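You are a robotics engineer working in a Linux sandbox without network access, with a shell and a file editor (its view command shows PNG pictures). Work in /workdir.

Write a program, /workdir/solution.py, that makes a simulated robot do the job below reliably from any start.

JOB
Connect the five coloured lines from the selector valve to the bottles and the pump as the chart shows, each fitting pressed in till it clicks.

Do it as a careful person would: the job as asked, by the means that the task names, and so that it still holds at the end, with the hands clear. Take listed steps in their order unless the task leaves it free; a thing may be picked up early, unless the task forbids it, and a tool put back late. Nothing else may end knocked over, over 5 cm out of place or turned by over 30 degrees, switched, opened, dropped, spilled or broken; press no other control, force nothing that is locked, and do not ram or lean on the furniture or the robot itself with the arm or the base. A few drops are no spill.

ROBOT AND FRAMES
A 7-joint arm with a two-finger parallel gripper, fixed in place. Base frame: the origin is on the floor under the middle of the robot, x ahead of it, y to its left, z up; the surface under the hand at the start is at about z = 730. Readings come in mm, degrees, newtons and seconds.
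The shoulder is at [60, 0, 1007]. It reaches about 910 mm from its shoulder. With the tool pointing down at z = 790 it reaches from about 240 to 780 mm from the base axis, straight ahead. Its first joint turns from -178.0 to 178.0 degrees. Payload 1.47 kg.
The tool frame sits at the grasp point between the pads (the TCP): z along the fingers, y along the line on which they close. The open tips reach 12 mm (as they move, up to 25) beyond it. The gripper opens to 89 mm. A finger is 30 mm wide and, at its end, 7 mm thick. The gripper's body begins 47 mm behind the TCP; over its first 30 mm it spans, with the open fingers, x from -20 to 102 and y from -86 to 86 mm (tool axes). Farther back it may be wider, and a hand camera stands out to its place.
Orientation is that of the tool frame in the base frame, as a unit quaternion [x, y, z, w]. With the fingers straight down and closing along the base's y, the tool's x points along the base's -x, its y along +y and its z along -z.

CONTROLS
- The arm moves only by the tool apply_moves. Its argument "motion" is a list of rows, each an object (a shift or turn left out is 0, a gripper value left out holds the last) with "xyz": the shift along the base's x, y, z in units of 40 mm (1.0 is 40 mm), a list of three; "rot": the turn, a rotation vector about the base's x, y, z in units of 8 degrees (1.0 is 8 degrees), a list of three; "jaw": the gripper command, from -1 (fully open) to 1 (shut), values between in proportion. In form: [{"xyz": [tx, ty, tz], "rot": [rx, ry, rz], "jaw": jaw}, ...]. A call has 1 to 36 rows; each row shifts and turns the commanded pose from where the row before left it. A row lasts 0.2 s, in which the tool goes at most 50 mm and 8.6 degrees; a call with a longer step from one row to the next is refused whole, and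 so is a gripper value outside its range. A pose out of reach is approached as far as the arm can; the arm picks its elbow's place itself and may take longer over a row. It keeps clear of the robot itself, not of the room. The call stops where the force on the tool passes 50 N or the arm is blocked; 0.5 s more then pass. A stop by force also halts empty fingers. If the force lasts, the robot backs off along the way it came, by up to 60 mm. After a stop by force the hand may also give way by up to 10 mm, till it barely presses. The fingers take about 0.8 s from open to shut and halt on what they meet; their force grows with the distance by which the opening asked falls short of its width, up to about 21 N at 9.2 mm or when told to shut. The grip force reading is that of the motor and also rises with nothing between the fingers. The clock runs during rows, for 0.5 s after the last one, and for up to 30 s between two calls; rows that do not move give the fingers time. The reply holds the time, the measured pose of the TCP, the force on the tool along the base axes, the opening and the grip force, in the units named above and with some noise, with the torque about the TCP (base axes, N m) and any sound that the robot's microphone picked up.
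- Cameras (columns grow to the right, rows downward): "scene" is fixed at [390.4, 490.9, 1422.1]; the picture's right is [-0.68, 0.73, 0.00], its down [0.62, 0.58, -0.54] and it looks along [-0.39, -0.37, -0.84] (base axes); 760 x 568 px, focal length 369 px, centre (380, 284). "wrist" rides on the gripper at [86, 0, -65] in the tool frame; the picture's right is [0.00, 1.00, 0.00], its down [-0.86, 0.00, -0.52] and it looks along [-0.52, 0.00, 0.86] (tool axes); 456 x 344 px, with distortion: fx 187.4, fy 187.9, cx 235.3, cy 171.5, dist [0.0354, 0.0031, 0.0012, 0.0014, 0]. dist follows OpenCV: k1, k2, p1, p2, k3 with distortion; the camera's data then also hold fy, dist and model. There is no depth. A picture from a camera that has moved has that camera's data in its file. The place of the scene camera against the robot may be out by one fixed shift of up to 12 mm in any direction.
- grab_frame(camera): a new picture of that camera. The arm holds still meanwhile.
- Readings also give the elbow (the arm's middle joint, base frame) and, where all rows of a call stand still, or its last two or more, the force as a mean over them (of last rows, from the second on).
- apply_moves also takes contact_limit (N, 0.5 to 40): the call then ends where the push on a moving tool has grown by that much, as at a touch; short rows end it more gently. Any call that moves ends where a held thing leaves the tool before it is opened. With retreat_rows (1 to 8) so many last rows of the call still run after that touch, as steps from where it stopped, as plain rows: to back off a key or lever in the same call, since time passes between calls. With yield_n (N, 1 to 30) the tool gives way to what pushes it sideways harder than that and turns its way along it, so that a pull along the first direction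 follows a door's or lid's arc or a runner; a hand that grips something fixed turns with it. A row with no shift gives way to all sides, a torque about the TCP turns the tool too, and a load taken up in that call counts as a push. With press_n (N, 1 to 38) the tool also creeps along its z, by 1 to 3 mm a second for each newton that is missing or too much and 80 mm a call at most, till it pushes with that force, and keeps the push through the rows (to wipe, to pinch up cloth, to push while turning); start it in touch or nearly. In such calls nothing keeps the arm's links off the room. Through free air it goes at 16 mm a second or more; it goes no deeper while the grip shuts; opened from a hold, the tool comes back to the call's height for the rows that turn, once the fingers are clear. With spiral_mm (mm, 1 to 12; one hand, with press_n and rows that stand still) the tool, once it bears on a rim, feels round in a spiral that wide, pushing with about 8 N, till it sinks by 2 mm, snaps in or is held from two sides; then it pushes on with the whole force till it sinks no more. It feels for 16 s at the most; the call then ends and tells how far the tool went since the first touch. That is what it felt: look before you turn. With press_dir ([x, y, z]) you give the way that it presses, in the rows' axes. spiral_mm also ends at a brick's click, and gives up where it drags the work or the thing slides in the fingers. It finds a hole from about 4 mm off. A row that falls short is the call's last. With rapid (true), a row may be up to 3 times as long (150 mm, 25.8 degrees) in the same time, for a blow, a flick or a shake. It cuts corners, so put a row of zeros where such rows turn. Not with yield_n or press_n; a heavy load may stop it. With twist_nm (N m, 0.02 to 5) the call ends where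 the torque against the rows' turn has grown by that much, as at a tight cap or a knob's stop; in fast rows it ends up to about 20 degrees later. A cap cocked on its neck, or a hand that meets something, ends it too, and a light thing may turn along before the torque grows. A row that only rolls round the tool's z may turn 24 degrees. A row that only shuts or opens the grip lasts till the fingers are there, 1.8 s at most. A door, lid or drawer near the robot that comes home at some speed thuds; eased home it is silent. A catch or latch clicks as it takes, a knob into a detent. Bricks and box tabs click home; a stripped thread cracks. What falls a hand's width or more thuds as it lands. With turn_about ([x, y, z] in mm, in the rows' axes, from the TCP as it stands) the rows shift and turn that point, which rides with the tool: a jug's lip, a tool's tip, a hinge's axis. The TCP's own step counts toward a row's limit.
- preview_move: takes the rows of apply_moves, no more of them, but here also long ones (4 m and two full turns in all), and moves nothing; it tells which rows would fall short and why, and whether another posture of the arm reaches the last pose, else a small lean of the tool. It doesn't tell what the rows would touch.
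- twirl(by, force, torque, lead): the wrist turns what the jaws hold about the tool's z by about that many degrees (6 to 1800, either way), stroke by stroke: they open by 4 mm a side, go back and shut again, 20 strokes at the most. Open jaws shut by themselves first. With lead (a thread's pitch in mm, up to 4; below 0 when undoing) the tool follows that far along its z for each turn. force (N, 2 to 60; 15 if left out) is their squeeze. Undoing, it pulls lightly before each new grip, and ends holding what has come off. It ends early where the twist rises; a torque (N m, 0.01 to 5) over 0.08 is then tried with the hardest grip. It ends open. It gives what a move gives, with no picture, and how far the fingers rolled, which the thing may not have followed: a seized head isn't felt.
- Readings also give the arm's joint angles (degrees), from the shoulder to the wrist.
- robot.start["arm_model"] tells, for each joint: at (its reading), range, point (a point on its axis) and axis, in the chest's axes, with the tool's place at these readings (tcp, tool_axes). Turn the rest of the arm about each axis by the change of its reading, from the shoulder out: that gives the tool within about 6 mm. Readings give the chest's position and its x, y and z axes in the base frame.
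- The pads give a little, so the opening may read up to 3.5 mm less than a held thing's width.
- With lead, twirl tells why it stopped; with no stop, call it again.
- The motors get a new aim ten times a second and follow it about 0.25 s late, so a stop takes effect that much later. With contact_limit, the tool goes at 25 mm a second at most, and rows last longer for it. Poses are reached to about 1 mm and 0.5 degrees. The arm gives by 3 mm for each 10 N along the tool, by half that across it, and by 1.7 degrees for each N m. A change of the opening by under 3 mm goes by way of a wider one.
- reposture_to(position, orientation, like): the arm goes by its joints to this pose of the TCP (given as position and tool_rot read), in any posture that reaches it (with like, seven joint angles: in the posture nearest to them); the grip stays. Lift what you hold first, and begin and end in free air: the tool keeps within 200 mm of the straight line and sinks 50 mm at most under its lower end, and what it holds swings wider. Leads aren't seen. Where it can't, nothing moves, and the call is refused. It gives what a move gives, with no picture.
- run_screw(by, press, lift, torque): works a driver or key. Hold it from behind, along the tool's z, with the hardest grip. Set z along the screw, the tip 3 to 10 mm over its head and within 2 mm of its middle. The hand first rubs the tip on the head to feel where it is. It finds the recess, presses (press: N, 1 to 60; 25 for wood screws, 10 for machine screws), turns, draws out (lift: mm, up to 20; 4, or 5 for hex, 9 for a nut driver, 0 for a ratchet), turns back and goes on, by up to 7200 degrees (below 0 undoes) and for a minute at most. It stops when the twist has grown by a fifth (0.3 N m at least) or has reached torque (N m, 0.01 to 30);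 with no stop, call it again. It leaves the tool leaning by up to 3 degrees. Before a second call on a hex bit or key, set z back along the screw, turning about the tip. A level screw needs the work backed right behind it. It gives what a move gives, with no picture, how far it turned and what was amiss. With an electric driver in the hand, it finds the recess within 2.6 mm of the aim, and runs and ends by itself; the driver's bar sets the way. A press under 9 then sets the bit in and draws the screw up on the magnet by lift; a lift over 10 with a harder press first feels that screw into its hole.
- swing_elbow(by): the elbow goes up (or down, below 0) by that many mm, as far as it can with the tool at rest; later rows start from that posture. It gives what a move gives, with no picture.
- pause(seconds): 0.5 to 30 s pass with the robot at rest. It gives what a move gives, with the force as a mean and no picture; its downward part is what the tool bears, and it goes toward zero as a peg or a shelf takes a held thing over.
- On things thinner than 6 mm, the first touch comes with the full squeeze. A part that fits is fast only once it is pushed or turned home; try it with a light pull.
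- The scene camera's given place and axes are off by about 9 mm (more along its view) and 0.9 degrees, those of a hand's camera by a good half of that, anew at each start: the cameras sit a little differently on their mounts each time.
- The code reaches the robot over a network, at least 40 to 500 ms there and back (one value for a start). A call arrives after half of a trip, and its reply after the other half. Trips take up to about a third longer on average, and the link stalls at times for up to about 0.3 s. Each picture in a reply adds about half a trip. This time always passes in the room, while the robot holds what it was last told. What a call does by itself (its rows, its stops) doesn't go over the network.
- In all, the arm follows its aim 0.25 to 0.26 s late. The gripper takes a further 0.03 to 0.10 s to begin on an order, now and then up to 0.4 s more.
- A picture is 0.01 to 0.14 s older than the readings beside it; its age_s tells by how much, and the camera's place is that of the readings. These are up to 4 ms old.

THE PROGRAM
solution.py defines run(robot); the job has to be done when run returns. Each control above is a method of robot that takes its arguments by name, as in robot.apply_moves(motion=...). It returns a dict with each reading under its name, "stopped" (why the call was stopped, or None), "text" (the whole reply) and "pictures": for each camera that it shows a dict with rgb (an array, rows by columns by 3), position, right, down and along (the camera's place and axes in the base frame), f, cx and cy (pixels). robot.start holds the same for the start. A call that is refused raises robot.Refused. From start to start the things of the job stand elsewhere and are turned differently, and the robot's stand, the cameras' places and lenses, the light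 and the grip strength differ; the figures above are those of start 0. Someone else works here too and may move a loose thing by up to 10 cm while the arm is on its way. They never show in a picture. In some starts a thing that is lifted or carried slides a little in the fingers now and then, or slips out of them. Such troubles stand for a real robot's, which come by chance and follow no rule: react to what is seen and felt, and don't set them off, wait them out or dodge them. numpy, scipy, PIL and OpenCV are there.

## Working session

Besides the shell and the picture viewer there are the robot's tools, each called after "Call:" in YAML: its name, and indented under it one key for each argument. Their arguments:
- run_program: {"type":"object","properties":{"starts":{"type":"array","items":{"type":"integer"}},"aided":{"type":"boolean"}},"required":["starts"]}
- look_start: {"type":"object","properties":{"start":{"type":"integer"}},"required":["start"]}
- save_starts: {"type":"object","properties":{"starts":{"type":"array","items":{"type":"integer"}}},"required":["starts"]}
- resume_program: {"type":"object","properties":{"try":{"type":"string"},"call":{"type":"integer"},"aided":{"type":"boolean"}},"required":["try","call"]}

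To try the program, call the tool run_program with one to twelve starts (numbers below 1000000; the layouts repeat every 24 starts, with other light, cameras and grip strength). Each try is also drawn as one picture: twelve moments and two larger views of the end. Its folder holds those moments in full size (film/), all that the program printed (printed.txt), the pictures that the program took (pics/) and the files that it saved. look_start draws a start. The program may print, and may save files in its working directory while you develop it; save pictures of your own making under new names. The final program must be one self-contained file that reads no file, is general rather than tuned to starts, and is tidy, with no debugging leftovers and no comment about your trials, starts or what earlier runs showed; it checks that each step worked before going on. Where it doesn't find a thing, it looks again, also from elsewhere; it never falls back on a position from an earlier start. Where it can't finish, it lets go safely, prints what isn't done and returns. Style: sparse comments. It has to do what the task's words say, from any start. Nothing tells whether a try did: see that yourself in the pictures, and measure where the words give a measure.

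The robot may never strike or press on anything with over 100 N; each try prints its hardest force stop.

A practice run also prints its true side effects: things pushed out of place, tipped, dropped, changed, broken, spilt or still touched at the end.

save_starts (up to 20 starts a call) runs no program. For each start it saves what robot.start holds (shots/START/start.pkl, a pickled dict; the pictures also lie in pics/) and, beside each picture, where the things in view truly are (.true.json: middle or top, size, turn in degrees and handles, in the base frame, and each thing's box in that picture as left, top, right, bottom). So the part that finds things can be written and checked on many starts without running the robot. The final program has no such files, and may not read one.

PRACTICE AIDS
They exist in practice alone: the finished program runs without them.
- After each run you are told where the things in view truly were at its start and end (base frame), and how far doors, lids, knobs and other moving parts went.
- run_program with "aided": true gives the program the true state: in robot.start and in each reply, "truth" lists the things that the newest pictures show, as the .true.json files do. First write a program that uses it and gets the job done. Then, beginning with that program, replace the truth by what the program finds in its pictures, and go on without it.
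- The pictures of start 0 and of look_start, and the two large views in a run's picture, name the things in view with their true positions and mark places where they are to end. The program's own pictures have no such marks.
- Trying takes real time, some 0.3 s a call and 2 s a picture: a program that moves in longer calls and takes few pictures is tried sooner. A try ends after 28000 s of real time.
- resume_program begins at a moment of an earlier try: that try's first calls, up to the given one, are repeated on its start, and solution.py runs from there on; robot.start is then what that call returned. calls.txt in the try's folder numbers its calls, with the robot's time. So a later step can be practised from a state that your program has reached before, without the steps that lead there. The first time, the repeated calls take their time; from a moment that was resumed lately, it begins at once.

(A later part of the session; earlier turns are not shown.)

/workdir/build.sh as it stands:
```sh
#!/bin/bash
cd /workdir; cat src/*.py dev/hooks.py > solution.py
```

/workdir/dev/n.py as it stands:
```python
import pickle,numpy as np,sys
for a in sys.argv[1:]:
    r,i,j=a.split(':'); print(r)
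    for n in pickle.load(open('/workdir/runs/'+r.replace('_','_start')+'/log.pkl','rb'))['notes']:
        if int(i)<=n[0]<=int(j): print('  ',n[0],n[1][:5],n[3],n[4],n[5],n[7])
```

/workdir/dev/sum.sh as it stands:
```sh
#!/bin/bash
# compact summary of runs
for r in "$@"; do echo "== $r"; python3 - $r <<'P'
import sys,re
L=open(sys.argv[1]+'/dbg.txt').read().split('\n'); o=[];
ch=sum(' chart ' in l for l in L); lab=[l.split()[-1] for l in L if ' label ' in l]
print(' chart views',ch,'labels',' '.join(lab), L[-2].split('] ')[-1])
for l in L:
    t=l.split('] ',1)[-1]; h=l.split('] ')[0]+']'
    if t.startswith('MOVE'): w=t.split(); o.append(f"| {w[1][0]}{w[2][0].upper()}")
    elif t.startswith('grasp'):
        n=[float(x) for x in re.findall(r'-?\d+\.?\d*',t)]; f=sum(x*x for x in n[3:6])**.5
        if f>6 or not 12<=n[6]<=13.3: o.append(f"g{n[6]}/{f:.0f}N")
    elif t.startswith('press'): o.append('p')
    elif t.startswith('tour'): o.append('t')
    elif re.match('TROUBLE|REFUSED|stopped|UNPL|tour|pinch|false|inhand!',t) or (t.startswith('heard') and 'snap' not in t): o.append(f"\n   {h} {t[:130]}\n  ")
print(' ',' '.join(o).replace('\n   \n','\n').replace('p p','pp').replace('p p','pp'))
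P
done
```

```bash
cd /workdir && for r in 034_start4011 035_start4011 036_start34; do echo $r; head -3 runs/$r/calls.txt; grep -E "MOVE|press|clear port|home" runs/$r/dbg.txt | cut -c1-170 | head -9; done; ls -d runs/*4011 runs/*start34; grep -c . runs/*4011/calls.txt runs/*start34/calls.txt
```

```text
034_start4011
1 1.2 s reposture_to
2 2.5 s reposture_to
3 3.8 s reposture_to
[13 1587s v-1] press -1.0/1.4 0.7/3.9 2.0/4.8 2.5/6.6 3.0/8.0 3.8/10.4 5.0/12.0 5.6/13.3 6.9/14.6 [-0.   -0.42] 12.3
[22 1602s v-1] TROUBLE clear port [array([31.97, 14.25,  0.3 ])]
[36 1627s v-1] press -1.6/3.0 -1.5/4.6 -1.3/7.8 [0.2  0.78] 12.3
[46 1643s v-1] press -1.5/3.0 -1.2/5.8 -1.1/9.2 [0.18 0.25] 12.3
[56 1660s v-1] press -1.5/2.9 -1.4/5.3 -1.2/9.6 [0.17 1.4 ] 12.3
[66 1677s v-1] press -1.4/3.9 -1.3/6.8 [0.12 1.07] 12.3
[73 1688s v-1] press -1.7/2.9 -1.6/4.6 -1.5/8.6 [0.31 0.52] 12.3
[89 1715s v-1] press -1.1/1.8 -0.6/5.7 2.0/4.4 2.5/6.0 3.4/8.2 4.2/10.0 5.0/13.0 6.4/11.8 6.5/14.8 [ 0.96 -0.24] 12.3
[96 1727s v-1] TROUBLE clear port [array([31.97, 14.25,  0.3 ])]
035_start4011
1 1.2 s reposture_to
2 2.5 s reposture_to
3 3.8 s reposture_to
[13 1587s v-1] press -1.0/1.4 0.7/3.9 2.0/4.8 2.5/6.6 3.0/8.0 3.8/10.4 5.0/12.0 5.6/13.3 6.9/14.6 [-0.   -0.42] 12.3
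[22 1602s v-1] TROUBLE clear port [31.97 14.25  0.  ]
[80 1701s v-1] press -0.8/1.1 0.5/2.7 1.2/4.2 2.6/5.9 3.2/7.2 3.9/9.4 4.6/10.8 8.0/7.9 [ 0.1  -0.12] 12.3
[97 1730s v-1] home [-0.01 -1.29 11.78] -1.1
036_start34
1 1.2 s reposture_to
2 2.4 s reposture_to
3 3.7 s reposture_to
[16 645s v-1] press -0.6/0.4 1.2/0.5 2.6/2.4 3.8/4.1 4.6/5.0 5.5/6.7 6.0/7.6 6.1/8.8 6.9/10.2 8.6/12.4 8.8/12.7 9.1/14.9 [-0.7  -0.83] 12.4
[24 658s v-1] TROUBLE clear port [23.99 14.44  0.  ]
[63 722s v-1] press -1.2/0.3 0.9/-0.2 2.4/1.9 3.5/3.6 4.7/4.5 5.4/6.3 6.0/8.1 6.6/9.7 9.7/9.0 [-0.5  -0.93] 12.4
[81 750s v-1] home [-1.97 -1.68 12.38] -1.1
runs/019_start34
runs/030_start34
runs/031_start34
runs/032_start34
runs/033_start4011
runs/034_start4011
runs/035_start4011
runs/036_start34
runs/033_start4011/calls.txt:1071
runs/034_start4011/calls.txt:1264
runs/035_start4011/calls.txt:1110
runs/019_start34/calls.txt:1098
runs/030_start34/calls.txt:1123
runs/031_start34/calls.txt:446
runs/032_start34/calls.txt:480
runs/036_start34/calls.txt:505
```

```bash
cd /workdir && for r in 035_start4011 036_start34; do echo $r; tail -1 runs/$r/dbg.txt; python3 dev/n.py ${r/start/}:0:3 | cut -c1-80; python3 - $r <<'E'
import itertools,sys
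L=[l.split() for l in open(f'runs/{sys.argv[1]}/calls.txt') if l[0].isdigit()]
o=[]
for k,g in itertools.groupby(L[-140:],key=lambda l:l[3]):
    g=list(g); o.append(f"{g[0][0]}:{k[:4]}x{len(g)}")
print(' '.join(o))
E
done; grep MOVE runs/033_start4011/dbg.txt | tail -1 | cut -c1-80;  grep MOVE runs/030_start34/dbg.txt | sed -n 3,5p | cut -c1-80
```

```text
035_start4011
[111 1755s v-1] real time 159 cpu 1 MB 99
035_4011
   1 apply [279.6, 550.6, 828.3] [0.04, 0.35, -0.18] 12.3 [0.02, 0.0, -0.03]
   2 apply [279.8, 550.7, 827.5] [-0.02, 0.04, -0.37] 12.3 [-0.06, 0.0, -0.01]
   3 apply [279.6, 550.8, 828.2] [-0.07, -0.25, 0.16] 12.3 [0.01, 0.01, 0.01]
971:repox4 975:pausx1 976:grabx1 977:applx5 982:pausx1 983:grabx1 984:repox13 997:pausx1 998:grabx1 999:applx67 1066:grabx1 1067:applx1 1068:grabx1 1069:applx1 1070:grabx1 1071:applx36 1107:grabx1 1108:applx2 1110:grabx1
036_start34
[95 774s v-1] real time 160 cpu 1 MB 98
036_34
   1 apply [422.3, 577.5, 827.0] [-0.12, 0.19, -0.09] 12.4 [0.01, 0.03, -0.04]
   2 apply [421.3, 578.0, 828.2] [-0.17, 0.34, -0.33] 12.4 [0.03, -0.01, -0.04]
   3 apply [420.6, 577.4, 828.0] [-0.07, 0.01, -0.12] 12.4 [-0.01, -0.03, -0.03]
366:pausx1 367:grabx1 368:repox2 370:pausx1 371:grabx1 372:repox2 374:pausx1 375:grabx1 376:applx1 377:repox3 380:pausx1 381:grabx1 382:repox4 386:pausx1 387:grabx1 388:applx6 394:pausx1 395:grabx1 396:repox12 408:pausx1 409:grabx1 410:applx48 458:grabx1 459:applx1 460:grabx1 461:applx1 462:grabx1 463:applx39 502:grabx1 503:applx2 505:grabx1
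[964 1514s v80] MOVE green 5 grip (20, 0) hi [-199, -57, 77] via [-215, -35, 80]
[280 416s v29] MOVE white pump grip (16, 0) hi [-320, 180, 390] via [-110, 0, 22
[375 567s v36] MOVE white 3 grip (20, 0) hi [-182, 70, 77] via [-180, 70, 80] fr
[501 763s v43] MOVE red bottle grip (16, 0) hi [-239, 166, 77] via [-250, 210, 8
```

```bash
cd /workdir && python3 dev/t_press.py runs/033_start4011 5 0 0
```

```text
(no output)
```

Call:
resume_program:
  try: "035_start4011"
  call: 999

```text
start 4011: the program ran to its end; ended at 1811 s after 145 calls; force stops 0; side effects: none; picture: runs/053_start4011/film.png
truly, at the start (base frame, mm): red line middle [138.0, 409.0, 732.0]; red fitting middle [8.0, 560.0, 736.0], turned 41.0 degrees; red fitting middle [269.0, 258.0, 736.0], turned 41.0 degrees; white line middle [262.0, 456.0, 733.0]; white fitting middle [153.0, 624.0, 736.0], turned 37.0 degrees; white fitting middle [364.0, 284.0, 736.0], turned 32.0 degrees; yellow line middle [161.0, 459.0, 732.0]; yellow fitting middle [32.0, 612.0, 736.0], turned 40.0 degrees; yellow fitting middle [290.0, 307.0, 736.0], turned 40.0 degrees; blue line middle [206.0, 516.0, 732.0]; blue fitting middle [66.0, 657.0, 736.0], turned 44.0 degrees; blue fitting middle [346.0, 377.0, 736.0], turned 36.0 degrees; green line middle [237.0, 559.0, 732.0]; green fitting middle [104.0, 709.0, 736.0], turned 42.0 degrees; green fitting middle [369.0, 410.0, 736.0], turned 42.0 degrees
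truly, at the end (base frame, mm): red line middle [325.0, 664.0, 878.0]; red fitting middle [225.0, 685.0, 850.0], turned 68.0 degrees; red fitting middle [290.0, 631.0, 800.0], turned -120.0 degrees; white line middle [342.0, 584.0, 826.0]; white fitting middle [334.0, 624.0, 800.0], turned 67.0 degrees; white fitting middle [357.0, 489.0, 841.0], turned -150.0 degrees; yellow line middle [427.0, 471.0, 860.0]; yellow fitting middle [341.0, 580.0, 800.0], turned 50.0 degrees; yellow fitting middle [423.0, 339.0, 850.0], turned -169.0 degrees; blue line middle [216.0, 683.0, 821.0]; blue fitting middle [165.0, 745.0, 850.0], turned 70.0 degrees; blue fitting middle [270.0, 592.0, 800.0], turned -80.0 degrees; green line middle [387.0, 491.0, 820.0]; green fitting middle [302.0, 560.0, 800.0], turned -133.0 degrees; green fitting middle [443.0, 453.0, 850.0], turned -126.0 degrees; line chart middle [493.0, 687.0, 863.0], turned -61.0 degrees
```

```bash
cd /workdir && cat runs/053_*/dbg.txt | cut -c1-170 | head -40; python3 dev/t_press.py runs/030_start34 3 0 0
```

```text
[12 1585s v-1] heard snap
[12 1585s v-1] press -1.3/2.4 0.3/3.5 1.3/6.2 1.9/7.6 2.6/10.2 4.1/10.2 5.1/12.2 5.6/14.3 [-1.27 -0.12] 12.2
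[21 1600s v-1] heard pop
[21 1600s v-1] TROUBLE clear port [-25.57 -11.41   0.  ] [25.57 11.41  0.  ]
[52 1652s v-1]    at [0.5  0.29 4.5 ] [-0.11 -0.25 -0.08]
[90 1722s v-1]    at [-0.94 -0.03  4.  ] [ 0.14 -0.13 -0.09]
[108 1752s v-1]    at [0.03 0.98 4.  ] [-0.27  0.02 -0.31]
[121 1772s v0] heard snap
[121 1772s v0] press -1.5/1.8 -0.4/2.8 -0.1/3.9 1.4/5.7 2.2/8.1 3.3/10.0 6.0/8.1 [-0.57  0.68] 12.4
[124 1777s v0] pull [ 0.81  1.28 -4.4 ] 0.2
[130 1787s v0] home [-1.29 -0.55 11.86] -1.5
[145 1811s v2] real time 245 cpu 2 MB 110
```

Call:
resume_program:
  try: "036_start34"
  call: 410

```text
start 34: the program ran to its end; ended at 1044 s after 263 calls; force stops 0; side effects: none; picture: runs/054_start34/film.png
truly, at the start (base frame, mm): red line middle [298.0, 352.0, 732.0]; red fitting middle [159.0, 495.0, 736.0], turned 44.0 degrees; red fitting middle [437.0, 208.0, 736.0], turned 44.0 degrees; white line middle [246.0, 433.0, 732.0]; white fitting middle [112.0, 581.0, 736.0], turned 42.0 degrees; white fitting middle [380.0, 284.0, 736.0], turned 42.0 degrees; yellow line middle [279.0, 462.0, 732.0]; yellow fitting middle [137.0, 604.0, 736.0], turned 45.0 degrees; yellow fitting middle [420.0, 321.0, 736.0], turned 45.0 degrees; blue line middle [313.0, 480.0, 732.0]; blue fitting middle [172.0, 622.0, 736.0], turned 45.0 degrees; blue fitting middle [455.0, 339.0, 736.0], turned 45.0 degrees; green line middle [350.0, 520.0, 732.0]; green fitting middle [212.0, 665.0, 736.0], turned 44.0 degrees; green fitting middle [488.0, 375.0, 736.0], turned 44.0 degrees
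truly, at the end (base frame, mm): red line middle [298.0, 351.0, 732.0]; red fitting middle [159.0, 495.0, 736.0], turned 42.0 degrees; red fitting middle [437.0, 208.0, 736.0], turned 44.0 degrees; white line middle [463.0, 543.0, 830.0]; white fitting middle [464.0, 453.0, 840.0], turned 33.0 degrees; white fitting middle [440.0, 589.0, 801.0], turned 143.0 degrees; yellow line middle [482.0, 422.0, 829.0]; yellow fitting middle [448.0, 545.0, 801.0], turned 0.0 degrees; yellow fitting middle [530.0, 304.0, 851.0], turned -83.0 degrees; blue line middle [314.0, 475.0, 733.0]; blue fitting middle [175.0, 618.0, 736.0], turned 45.0 degrees; blue fitting middle [458.0, 335.0, 736.0], turned 47.0 degrees; green line middle [350.0, 520.0, 732.0]; green fitting middle [212.0, 665.0, 736.0], turned 44.0 degrees; green fitting middle [488.0, 375.0, 736.0], turned 44.0 degrees; line chart middle [646.0, 789.0, 863.0], turned -52.0 degrees
```

```bash
cd /workdir && cat runs/054_*/dbg.txt | cut -c1-170 | head -40
```

```text
[16 645s v-1] press -1.0/0.1 1.2/0.3 2.4/2.0 3.6/3.3 4.6/4.4 5.3/6.0 6.1/7.6 6.5/8.9 7.0/10.6 8.5/11.8 8.6/12.8 9.0/14.3 [ 0.01 -0.28] 12.4
[24 658s v-1] TROUBLE clear port [-23.99 -14.44   0.  ] [23.99 14.44  0.  ]
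[43 688s v-1]    at [ 0.2   0.86 -0.  ] [ 0.08  0.23 -0.24]
[82 755s v-1]    at [-0.28 -0.32  0.4 ] [-0.11  0.13 -0.15]
[101 785s v-1]    at [ 1.01 -0.48  0.1 ] [0.04 0.01 0.06]
[116 807s v0] press -1.0/0.1 1.1/0.3 2.3/1.8 3.5/3.2 4.8/4.4 5.3/5.6 6.3/7.7 6.7/8.8 7.3/10.7 8.4/12.0 8.7/13.6 9.0/15.5 [-1.09 -0.68] 12.4
[123 819s v0] TROUBLE clear port [  7.74 -26.91   0.  ] [-3.87 13.45  0.  ]
[156 871s v0]    at [-1.03  1.03  9.3 ] [-0.99  3.01 -0.22]
[189 929s v0]    at [-0.42 -1.33 11.6 ] [ 0.38  0.02 -0.25]
[197 942s v0]    at [-0.19  1.02 11.5 ] [-0.1   0.1  -0.26]
[206 954s v1] press -0.6/0.0 1.2/1.1 1.3/3.4 1.4/5.8 1.5/7.3 [0.21 0.82] 12.4
[215 969s v1] press -0.7/-0.1 0.9/1.2 1.0/3.5 1.2/7.2 [ 0.58 -0.02] 12.4
[224 983s v1] press -0.1/0.0 1.1/2.4 1.3/4.6 1.4/6.8 [-0.24  0.32] 12.4
[238 1006s v1] heard snap
[238 1006s v1] press -0.2/-0.1 0.9/0.1 2.5/2.1 4.6/3.9 4.9/4.2 5.4/6.6 5.8/7.4 6.7/9.3 9.7/9.4 10.0/10.3 [-0.25  0.72] 12.7
[244 1015s v1] pull [ 0.65  1.02 -3.43] 0.2
[249 1023s v1] home [-0.73 -1.33 11.61] -0.5
[263 1043s v3] real time 468 cpu 1 MB 109
```

```bash
cd /workdir && ./build.sh
```

```text
(no output)
```

Call:
run_program:
  starts: [4112,4113,4114,4115,4116,4117,4118,4119]

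```text
start 4112: the program ran to its end; ended at 1493 s after 1031 calls; force stops 0; side effects: none; picture: runs/055_start4112/film.png
truly, at the start (base frame, mm): red line middle [97.0, 458.0, 732.0]; red fitting middle [-46.0, 598.0, 736.0], turned 46.0 degrees; red fitting middle [241.0, 319.0, 736.0], turned 46.0 degrees; white line middle [168.0, 467.0, 732.0]; white fitting middle [27.0, 607.0, 736.0], turned 46.0 degrees; white fitting middle [319.0, 337.0, 736.0], turned 45.0 degrees; yellow line middle [127.0, 531.0, 733.0]; yellow fitting middle [-12.0, 673.0, 736.0], turned 45.0 degrees; yellow fitting middle [223.0, 363.0, 736.0], turned 11.0 degrees; blue line middle [172.0, 551.0, 732.0]; blue fitting middle [30.0, 692.0, 736.0], turned 45.0 degrees; blue fitting middle [313.0, 409.0, 736.0], turned 45.0 degrees; green line middle [189.0, 585.0, 732.0]; green fitting middle [48.0, 727.0, 736.0], turned 45.0 degrees; green fitting middle [331.0, 444.0, 736.0], turned 45.0 degrees
truly, at the end (base frame, mm): red line middle [266.0, 686.0, 852.0]; red fitting middle [190.0, 721.0, 850.0], turned 68.0 degrees; red fitting middle [255.0, 667.0, 800.0], turned -111.0 degrees; white line middle [354.0, 622.0, 897.0]; white fitting middle [299.0, 660.0, 800.0], turned 53.0 degrees; white fitting middle [322.0, 524.0, 840.0], turned -135.0 degrees; yellow line middle [393.0, 506.0, 860.0]; yellow fitting middle [306.0, 616.0, 800.0], turned 52.0 degrees; yellow fitting middle [388.0, 374.0, 850.0], turned -162.0 degrees; blue line middle [182.0, 714.0, 817.0]; blue fitting middle [130.0, 781.0, 850.0], turned 66.0 degrees; blue fitting middle [235.0, 627.0, 800.0], turned -75.0 degrees; green line middle [357.0, 506.0, 835.0]; green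 fitting middle [266.0, 595.0, 800.0], turned -165.0 degrees; green fitting middle [408.0, 489.0, 850.0], turned -126.0 degrees; line chart middle [521.0, 722.0, 863.0], turned -40.0 degrees
All five lines are connected.

start 4113: the program ran to its end; ended at 1478 s after 1093 calls; force stops 0; side effects: none; picture: runs/055_start4113/film.png
truly, at the start (base frame, mm): red line middle [129.0, 424.0, 732.0]; red fitting middle [-14.0, 564.0, 736.0], turned 46.0 degrees; red fitting middle [272.0, 284.0, 736.0], turned 46.0 degrees; white line middle [155.0, 463.0, 732.0]; white fitting middle [13.0, 605.0, 736.0], turned 45.0 degrees; white fitting middle [296.0, 322.0, 736.0], turned 45.0 degrees; yellow line middle [173.0, 498.0, 732.0]; yellow fitting middle [31.0, 639.0, 736.0], turned 45.0 degrees; yellow fitting middle [314.0, 356.0, 736.0], turned 45.0 degrees; blue line middle [204.0, 516.0, 732.0]; blue fitting middle [61.0, 656.0, 736.0], turned 46.0 degrees; blue fitting middle [347.0, 377.0, 736.0], turned 46.0 degrees; green line middle [233.0, 551.0, 732.0]; green fitting middle [88.0, 689.0, 736.0], turned 46.0 degrees; green fitting middle [378.0, 414.0, 736.0], turned 46.0 degrees
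truly, at the end (base frame, mm): red line middle [302.0, 648.0, 854.0]; red fitting middle [225.0, 685.0, 850.0], turned 67.0 degrees; red fitting middle [290.0, 631.0, 800.0], turned -119.0 degrees; white line middle [394.0, 586.0, 891.0]; white fitting middle [335.0, 624.0, 800.0], turned 53.0 degrees; white fitting middle [357.0, 489.0, 840.0], turned -140.0 degrees; yellow line middle [428.0, 470.0, 859.0]; yellow fitting middle [341.0, 580.0, 800.0], turned 54.0 degrees; yellow fitting middle [424.0, 339.0, 850.0], turned -168.0 degrees; blue line middle [214.0, 695.0, 830.0]; blue fitting middle [166.0, 745.0, 850.0], turned 67.0 degrees; blue fitting middle [270.0, 592.0, 800.0], turned -37.0 degrees; green line middle [389.0, 490.0, 823.0]; green fitting middle [302.0, 560.0, 800.0], turned -88.0 degrees; green fitting middle [443.0, 453.0, 850.0], turned -120.0 degrees; manifold cover middle [46.0, 902.0, 739.0], turned -45.0 degrees
All five lines are connected.

start 4114: the program ran to its end; ended at 1669 s after 1101 calls; force stops 0; side effects: none; picture: runs/055_start4114/film.png
truly, at the start (base frame, mm): red line middle [298.0, 352.0, 732.0]; red fitting middle [159.0, 495.0, 736.0], turned 44.0 degrees; red fitting middle [437.0, 208.0, 736.0], turned 44.0 degrees; white line middle [246.0, 433.0, 732.0]; white fitting middle [112.0, 581.0, 736.0], turned 42.0 degrees; white fitting middle [380.0, 284.0, 736.0], turned 42.0 degrees; yellow line middle [279.0, 462.0, 732.0]; yellow fitting middle [137.0, 604.0, 736.0], turned 45.0 degrees; yellow fitting middle [420.0, 321.0, 736.0], turned 45.0 degrees; blue line middle [313.0, 480.0, 732.0]; blue fitting middle [172.0, 622.0, 736.0], turned 45.0 degrees; blue fitting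 middle [455.0, 339.0, 736.0], turned 45.0 degrees; green line middle [350.0, 520.0, 732.0]; green fitting middle [212.0, 665.0, 736.0], turned 44.0 degrees; green fitting middle [488.0, 375.0, 736.0], turned 44.0 degrees; tip rack middle [746.0, 244.0, 757.0], turned -45.0 degrees
truly, at the end (base frame, mm): red line middle [428.0, 608.0, 879.0]; red fitting middle [331.0, 650.0, 850.0], turned 67.0 degrees; red fitting middle [396.0, 596.0, 800.0], turned -163.0 degrees; white line middle [505.0, 545.0, 885.0]; white fitting middle [440.0, 589.0, 800.0], turned 10.0 degrees; white fitting middle [463.0, 453.0, 840.0], turned -148.0 degrees; yellow line middle [472.0, 410.0, 827.0]; yellow fitting middle [447.0, 545.0, 800.0], turned 2.0 degrees; yellow fitting middle [529.0, 303.0, 850.0], turned -83.0 degrees; blue line middle [321.0, 649.0, 821.0]; blue fitting middle [271.0, 710.0, 850.0], turned 68.0 degrees; blue fitting middle [376.0, 556.0, 800.0], turned -89.0 degrees; green line middle [467.0, 457.0, 844.0]; green fitting middle [549.0, 418.0, 850.0], turned 61.0 degrees; green fitting middle [408.0, 525.0, 800.0], turned -133.0 degrees; manifold cover middle [152.0, 866.0, 739.0], turned -45.0 degrees
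All five lines are connected.

start 4115: the program ran to its end; ended at 1374 s after 1035 calls; force stops 0; side effects: none; picture: runs/055_start4115/film.png
truly, at the start (base frame, mm): red line middle [175.0, 373.0, 732.0]; red fitting middle [30.0, 511.0, 736.0], turned 46.0 degrees; red fitting middle [320.0, 235.0, 736.0], turned 46.0 degrees; white line middle [225.0, 392.0, 732.0]; white fitting middle [84.0, 534.0, 736.0], turned 45.0 degrees; white fitting middle [367.0, 251.0, 736.0], turned 45.0 degrees; yellow line middle [243.0, 427.0, 732.0]; yellow fitting middle [102.0, 568.0, 736.0], turned 45.0 degrees; yellow fitting middle [385.0, 286.0, 736.0], turned 45.0 degrees; blue line middle [278.0, 445.0, 732.0]; blue fitting middle [136.0, 586.0, 736.0], turned 45.0 degrees; blue fitting middle [419.0, 303.0, 736.0], turned 45.0 degrees; green line middle [295.0, 479.0, 732.0]; green fitting middle [154.0, 621.0, 736.0], turned 45.0 degrees; green fitting middle [437.0, 338.0, 736.0], turned 45.0 degrees
truly, at the end (base frame, mm): red line middle [372.0, 576.0, 858.0]; red fitting middle [296.0, 614.0, 850.0], turned 61.0 degrees; red fitting middle [361.0, 560.0, 800.0], turned -118.0 degrees; white line middle [403.0, 488.0, 825.0]; white fitting middle [405.0, 554.0, 800.0], turned 43.0 degrees; white fitting middle [428.0, 418.0, 840.0], turned -155.0 degrees; yellow line middle [441.0, 378.0, 820.0]; yellow fitting middle [412.0, 510.0, 800.0], turned -5.0 degrees; yellow fitting middle [494.0, 268.0, 850.0], turned -77.0 degrees; blue line middle [283.0, 615.0, 817.0]; blue fitting middle [236.0, 674.0, 850.0], turned 68.0 degrees; blue fitting middle [341.0, 521.0, 800.0], turned -51.0 degrees; green line middle [457.0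, 420.0, 821.0]; green fitting middle [514.0, 383.0, 850.0], turned 51.0 degrees; green fitting middle [373.0, 489.0, 800.0], turned 84.0 degrees; manifold cover middle [117.0, 831.0, 739.0], turned -45.0 degrees
All five lines are connected.

start 4116: the program ran to its end; ended at 1621 s after 1147 calls; force stops 0; side effects: none; picture: runs/055_start4116/film.png
truly, at the start (base frame, mm): red line middle [11.0, 457.0, 732.0]; red fitting middle [-131.0, 597.0, 736.0], turned 45.0 degrees; red fitting middle [153.0, 316.0, 736.0], turned 45.0 degrees; white line middle [94.0, 407.0, 732.0]; white fitting middle [-30.0, 564.0, 736.0], turned 38.0 degrees; white fitting middle [218.0, 250.0, 736.0], turned 38.0 degrees; yellow line middle [77.0, 488.0, 732.0]; yellow fitting middle [-61.0, 633.0, 736.0], turned 44.0 degrees; yellow fitting middle [215.0, 343.0, 736.0], turned 44.0 degrees; blue line middle [101.0, 551.0, 732.0]; blue fitting middle [-40.0, 692.0, 736.0], turned 45.0 degrees; blue fitting middle [243.0, 409.0, 736.0], turned 45.0 degrees; green line middle [119.0, 585.0, 732.0]; green fitting middle [-23.0, 727.0, 736.0], turned 45.0 degrees; green fitting middle [260.0, 444.0, 736.0], turned 45.0 degrees
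truly, at the end (base frame, mm): red line middle [195.0, 684.0, 848.0]; red fitting middle [119.0, 720.0, 850.0], turned 67.0 degrees; red fitting middle [184.0, 667.0, 800.0], turned -113.0 degrees; white line middle [285.0, 624.0, 893.0]; white fitting middle [229.0, 660.0, 800.0], turned 54.0 degrees; white fitting middle [251.0, 524.0, 840.0], turned -133.0 degrees; yellow line middle [322.0, 506.0, 857.0]; yellow fitting middle [235.0, 616.0, 800.0], turned 53.0 degrees; yellow fitting middle [318.0, 374.0, 850.0], turned -161.0 degrees; blue line middle [109.0, 719.0, 824.0]; blue fitting middle [59.0, 781.0, 850.0], turned 68.0 degrees; blue fitting middle [164.0, 627.0, 800.0], turned -68.0 degrees; green line middle [281.0, 510.0, 855.0]; green fitting middle [196.0, 595.0, 800.0], turned -164.0 degrees; green fitting middle [337.0, 489.0, 850.0], turned -127.0 degrees; line chart middle [393.0, 702.0, 863.0], turned -50.0 degrees
All five lines are connected.

start 4117: the program ran to its end; ended at 1458 s after 999 calls; force stops 0; side effects: none; picture: runs/055_start4117/film.png
truly, at the start (base frame, mm): red line middle [249.0, 376.0, 732.0]; red fitting middle [116.0, 526.0, 736.0], turned 42.0 degrees; red fitting middle [382.0, 227.0, 736.0], turned 42.0 degrees; white line middle [214.0, 458.0, 732.0]; white fitting middle [70.0, 595.0, 736.0], turned 46.0 degrees; white fitting middle [360.0, 320.0, 736.0], turned 46.0 degrees; yellow line middle [243.0, 498.0, 732.0]; yellow fitting middle [102.0, 639.0, 736.0], turned 45.0 degrees; yellow fitting middle [385.0, 356.0, 736.0], turned 45.0 degrees; blue line middle [278.0, 515.0, 732.0]; blue fitting middle [136.0, 657.0, 736.0], turned 45.0 degrees; blue fitting middle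 [419.0, 374.0, 736.0], turned 45.0 degrees; green line middle [289.0, 559.0, 732.0]; green fitting middle [145.0, 698.0, 736.0], turned 46.0 degrees; green fitting middle [433.0, 420.0, 736.0], turned 46.0 degrees
truly, at the end (base frame, mm): red line middle [373.0, 648.0, 861.0]; red fitting middle [296.0, 685.0, 850.0], turned 68.0 degrees; red fitting middle [361.0, 631.0, 800.0], turned -120.0 degrees; white line middle [466.0, 587.0, 888.0]; white fitting middle [405.0, 624.0, 800.0], turned 54.0 degrees; yellow line middle [437.0, 449.0, 826.0]; yellow fitting middle [412.0, 580.0, 800.0], turned 53.0 degrees; yellow fitting middle [494.0, 338.0, 850.0], turned -78.0 degrees; blue line middle [283.0, 687.0, 821.0]; blue fitting middle [236.0, 745.0, 850.0], turned 67.0 degrees; blue fitting middle [340.0, 591.0, 800.0], turned -37.0 degrees; green line middle [460.0, 491.0, 824.0]; green fitting middle [514.0, 453.0, 850.0], turned 67.0 degrees; green fitting middle [372.0, 560.0, 800.0], turned 135.0 degrees; manifold cover middle [117.0, 902.0, 739.0], turned -45.0 degrees; stopcock middle [240.0, 944.0, 753.0], turned -45.0 degrees
All five lines are connected.

start 4118: the program ran to its end; ended at 1437 s after 1080 calls; force stops 0; side effects: none; picture: runs/055_start4118/film.png
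truly, at the start (base frame, mm): red line middle [141.0, 360.0, 732.0]; red fitting middle [-9.0, 493.0, 736.0], turned 48.0 degrees; red fitting middle [291.0, 228.0, 736.0], turned 48.0 degrees; white line middle [106.0, 432.0, 732.0]; white fitting middle [-35.0, 574.0, 736.0], turned 45.0 degrees; white fitting middle [247.0, 290.0, 736.0], turned 45.0 degrees; yellow line middle [143.0, 454.0, 732.0]; yellow fitting middle [5.0, 599.0, 736.0], turned 44.0 degrees; yellow fitting middle [281.0, 309.0, 736.0], turned 44.0 degrees; blue line middle [167.0, 485.0, 732.0]; blue fitting middle [27.0, 628.0, 736.0], turned 44.0 degrees; blue fitting middle [307.0, 342.0, 736.0], turned 44.0 degrees; green line middle [203.0, 506.0, 732.0]; green fitting middle [63.0, 650.0, 736.0], turned 44.0 degrees; green fitting middle [342.0, 363.0, 736.0], turned 44.0 degrees
truly, at the end (base frame, mm): red line middle [264.0, 596.0, 842.0]; red fitting middle [190.0, 650.0, 850.0], turned 68.0 degrees; red fitting middle [255.0, 596.0, 800.0], turned -119.0 degrees; white line middle [364.0, 549.0, 886.0]; white fitting middle [300.0, 589.0, 800.0], turned 55.0 degrees; white fitting middle [322.0, 453.0, 840.0], turned -148.0 degrees; yellow line middle [391.0, 427.0, 861.0]; yellow fitting middle [306.0, 545.0, 800.0], turned 2.0 degrees; yellow fitting middle [388.0, 303.0, 850.0], turned -174.0 degrees; blue line middle [178.0, 649.0, 818.0]; blue fitting middle [130.0, 710.0, 850.0], turned 67.0 degrees; blue fitting middle [235.0, 556.0, 800.0], turned -81.0 degrees; green line middle [354.0, 455.0, 821.0]; green fitting middle [266.0, 525.0, 800.0], turned -43.0 degrees; green fitting middle [408.0, 418.0, 850.0], turned -123.0 degrees; manifold cover middle [11.0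, 866.0, 739.0], turned -45.0 degrees
All five lines are connected.

start 4119: the program ran to its end; ended at 1372 s after 1038 calls; force stops 0; side effects: none; picture: runs/055_start4119/film.png
truly, at the start (base frame, mm): red line middle [144.0, 400.0, 732.0]; red fitting middle [0.0, 539.0, 736.0], turned 46.0 degrees; red fitting middle [289.0, 262.0, 736.0], turned 46.0 degrees; white line middle [231.0, 388.0, 732.0]; white fitting middle [97.0, 535.0, 736.0], turned 42.0 degrees; white fitting middle [366.0, 240.0, 736.0], turned 42.0 degrees; yellow line middle [205.0, 448.0, 732.0]; yellow fitting middle [65.0, 591.0, 736.0], turned 44.0 degrees; yellow fitting middle [344.0, 304.0, 736.0], turned 44.0 degrees; blue line middle [229.0, 491.0, 732.0]; blue fitting middle [84.0, 629.0, 736.0], turned 46.0 degrees; blue fitting middle [374.0, 353.0, 736.0], turned 46.0 degrees; green line middle [268.0, 514.0, 732.0]; green fitting middle [125.0, 654.0, 736.0], turned 45.0 degrees; green fitting middle [410.0, 373.0, 736.0], turned 45.0 degrees
truly, at the end (base frame, mm): red line middle [337.0, 612.0, 857.0]; red fitting middle [261.0, 650.0, 850.0], turned 66.0 degrees; red fitting middle [325.0, 596.0, 800.0], turned -120.0 degrees; white line middle [434.0, 549.0, 887.0]; white fitting middle [370.0, 589.0, 800.0], turned 54.0 degrees; white fitting middle [393.0, 453.0, 840.0], turned -148.0 degrees; yellow line middle [459.0, 435.0, 869.0]; yellow fitting middle [376.0, 545.0, 800.0], turned 47.0 degrees; yellow fitting middle [459.0, 303.0, 850.0], turned -169.0 degrees; blue line middle [249.0, 654.0, 825.0]; blue fitting middle [201.0, 710.0, 850.0], turned 68.0 degrees; blue fitting middle [305.0, 556.0, 800.0], turned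 -44.0 degrees; green line middle [426.0, 454.0, 824.0]; green fitting middle [337.0, 525.0, 800.0], turned -90.0 degrees; green fitting middle [479.0, 418.0, 850.0], turned -124.0 degrees; manifold cover middle [81.0, 866.0, 739.0], turned -45.0 degrees
All five lines are connected.
```

```bash
cd /workdir && dev/sum.sh runs/055_* | cut -c1-260
```

```text
== runs/055_start4112
 chart views 1 labels 0.88 0.88 0.97 0.9 0.88 real time 1565 cpu 109 MB 376
  | yB p | y4 p | wP p | w3 p | rB p | r2 p | bB p | b1 p | gB p | g5 p t
== runs/055_start4113
 chart views 1 labels 0.92 0.88 0.95 0.94 0.91 real time 1576 cpu 116 MB 407
  | yB p | y4 p | wP p | w3 p | rB p | r2 p | bB pp | b1 p | gB p 
   [964 1320s v86] pinch 2 27 [228.77 540.17 758.65] [-32.96  20.     0.  ] 12.6 [-0.18 -0.12  0.34] True
   | g5 p
== runs/055_start4114
 chart views 1 labels 0.91 0.9 0.96 0.95 0.93 real time 1736 cpu 115 MB 402
  | yB p | y4 g12.6/8N p | wP p | w3 p | rB p | r2 p | bB p | b1 p 
   [868 1329s v79] pinch 8 66 [238.55 636.29 755.2 ] [105.23   0.     0.  ] 2.6 [-0.01 -0.23 -0.08] True
   | gB p | g5 p
== runs/055_start4115
 chart views 1 labels 0.91 0.85 0.96 0.95 0.93 real time 1695 cpu 117 MB 398
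  | yB p t t t | y4 pp | wP p | w3 g12.7/7N p | rB p | r2 p | bB p | b1 p | gB pp | g5 p
== runs/055_start4116
 chart views 2 labels 0.91 0.88 0.97 0.92 0.9 real time 1730 cpu 107 MB 377
  | yB p | y4 p | wP p | w3 p | rB p | r2 p | bB p | b1 p | gB p 
   [909 1286s v76] heard pop
   [909 1286s v76] TROUBLE clear port [-24.01 -14.4    0.  ] [24.01 14.4   0.  ]
   p | g5 p t
== runs/055_start4117
 chart views 1 labels 0.9 0.91 0.95 0.95 0.92 real time 1654 cpu 109 MB 400
  | yB p t t t | y4 p | wP p | w3 p | rB p | r2 p | bB p | b1 p | gB p | g5 p
== runs/055_start4118
 chart views 1 labels 0.93 0.89 0.96 0.96 0.92 real time 1643 cpu 114 MB 399
  | yB p | y4 p | wP g12.4/17N p | w3 pp | rB p | r2 p | bB p | b1 p | gB p | g5 p
== runs/055_start4119
 chart views 1 labels 0.91 0.88 0.96 0.95 0.93 real time 1582 cpu 111 MB 398
  | yB p | y4 p | wP p | w3 p | rB p | r2 p | bB p | b1 p | gB p | g5 p
```

```bash
cd /workdir && grep -A12 "MOVE green bottle" runs/055_start4116/dbg.txt | cut -c1-190; grep -A8 "MOVE white pump" runs/055_start4117/dbg.txt | grep -E "press|home" | cut -c1-190;  python3 dev/depths.py 055 | head -4
```

```text
[845 1191s v72] MOVE green bottle grip (4, 0) hi [-290, 0, 390] via [-250, -280, 220] front [-112, -172, 162] yaw -14
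[858 1212s v74] close 0.83 [ 0.69 -0.67 -1.63] 0
[858 1212s v74] fresh 0.83 [ 0.21 -0.16 -0.54] 0 0
[863 1221s v74] touch [-0.46  0.38  0.09] [-0.27 -0.12 -0.05]
[864 1222s v74] grasp [-0.46  0.38  0.09] [-0.03 -0.15  0.17] 12.6
[904 1278s v76] heard snap
[904 1278s v76] press -1.7/0.2 0.8/-0.2 2.2/1.8 3.5/3.4 4.7/5.1 6.0/8.1 6.7/9.9 8.0/11.6 8.3/13.0 9.1/16.8 9.8/18.4 [-0.53 -0.12] 12.6
[909 1286s v76] heard pop
[909 1286s v76] TROUBLE clear port [-24.01 -14.4    0.  ] [24.01 14.4   0.  ]
[928 1314s v76]    at [0.78 0.68 0.59] [-0.03 -0.07 -0.05]
[967 1377s v76]    at [-0.75 -0.12  0.09] [ 0.27  0.17 -0.34]
[985 1404s v76]    at [ 0.47  0.58 -0.61] [ 0.03 -0.11 -0.1 ]
[997 1420s v77] heard snap
[324 473s v33] press -0.7/-0.2 1.1/1.2 2.3/2.9 4.0/4.3 4.6/6.3 5.4/8.1 6.1/10.2 9.5/8.2 [ 0.08 -0.29] 12.4
[337 493s v33] home [ 0.9  -0.15 10.53] -0.8
80 [ 9.6  9.6  9.8 10.4 10.9 11.2 11.9 12.4 12.9]
home-preclick [1.5 1.6 1.6 4.  4.2 4.4 4.7 4.8 4.8]
jump2 [3.1 3.2 3.3 3.8 4.1 4.3 4.6 4.8 5. ]
jump1 [0.5 0.7 1.3 2.8 3.2 3.6 3.9 4.  4.2]
```

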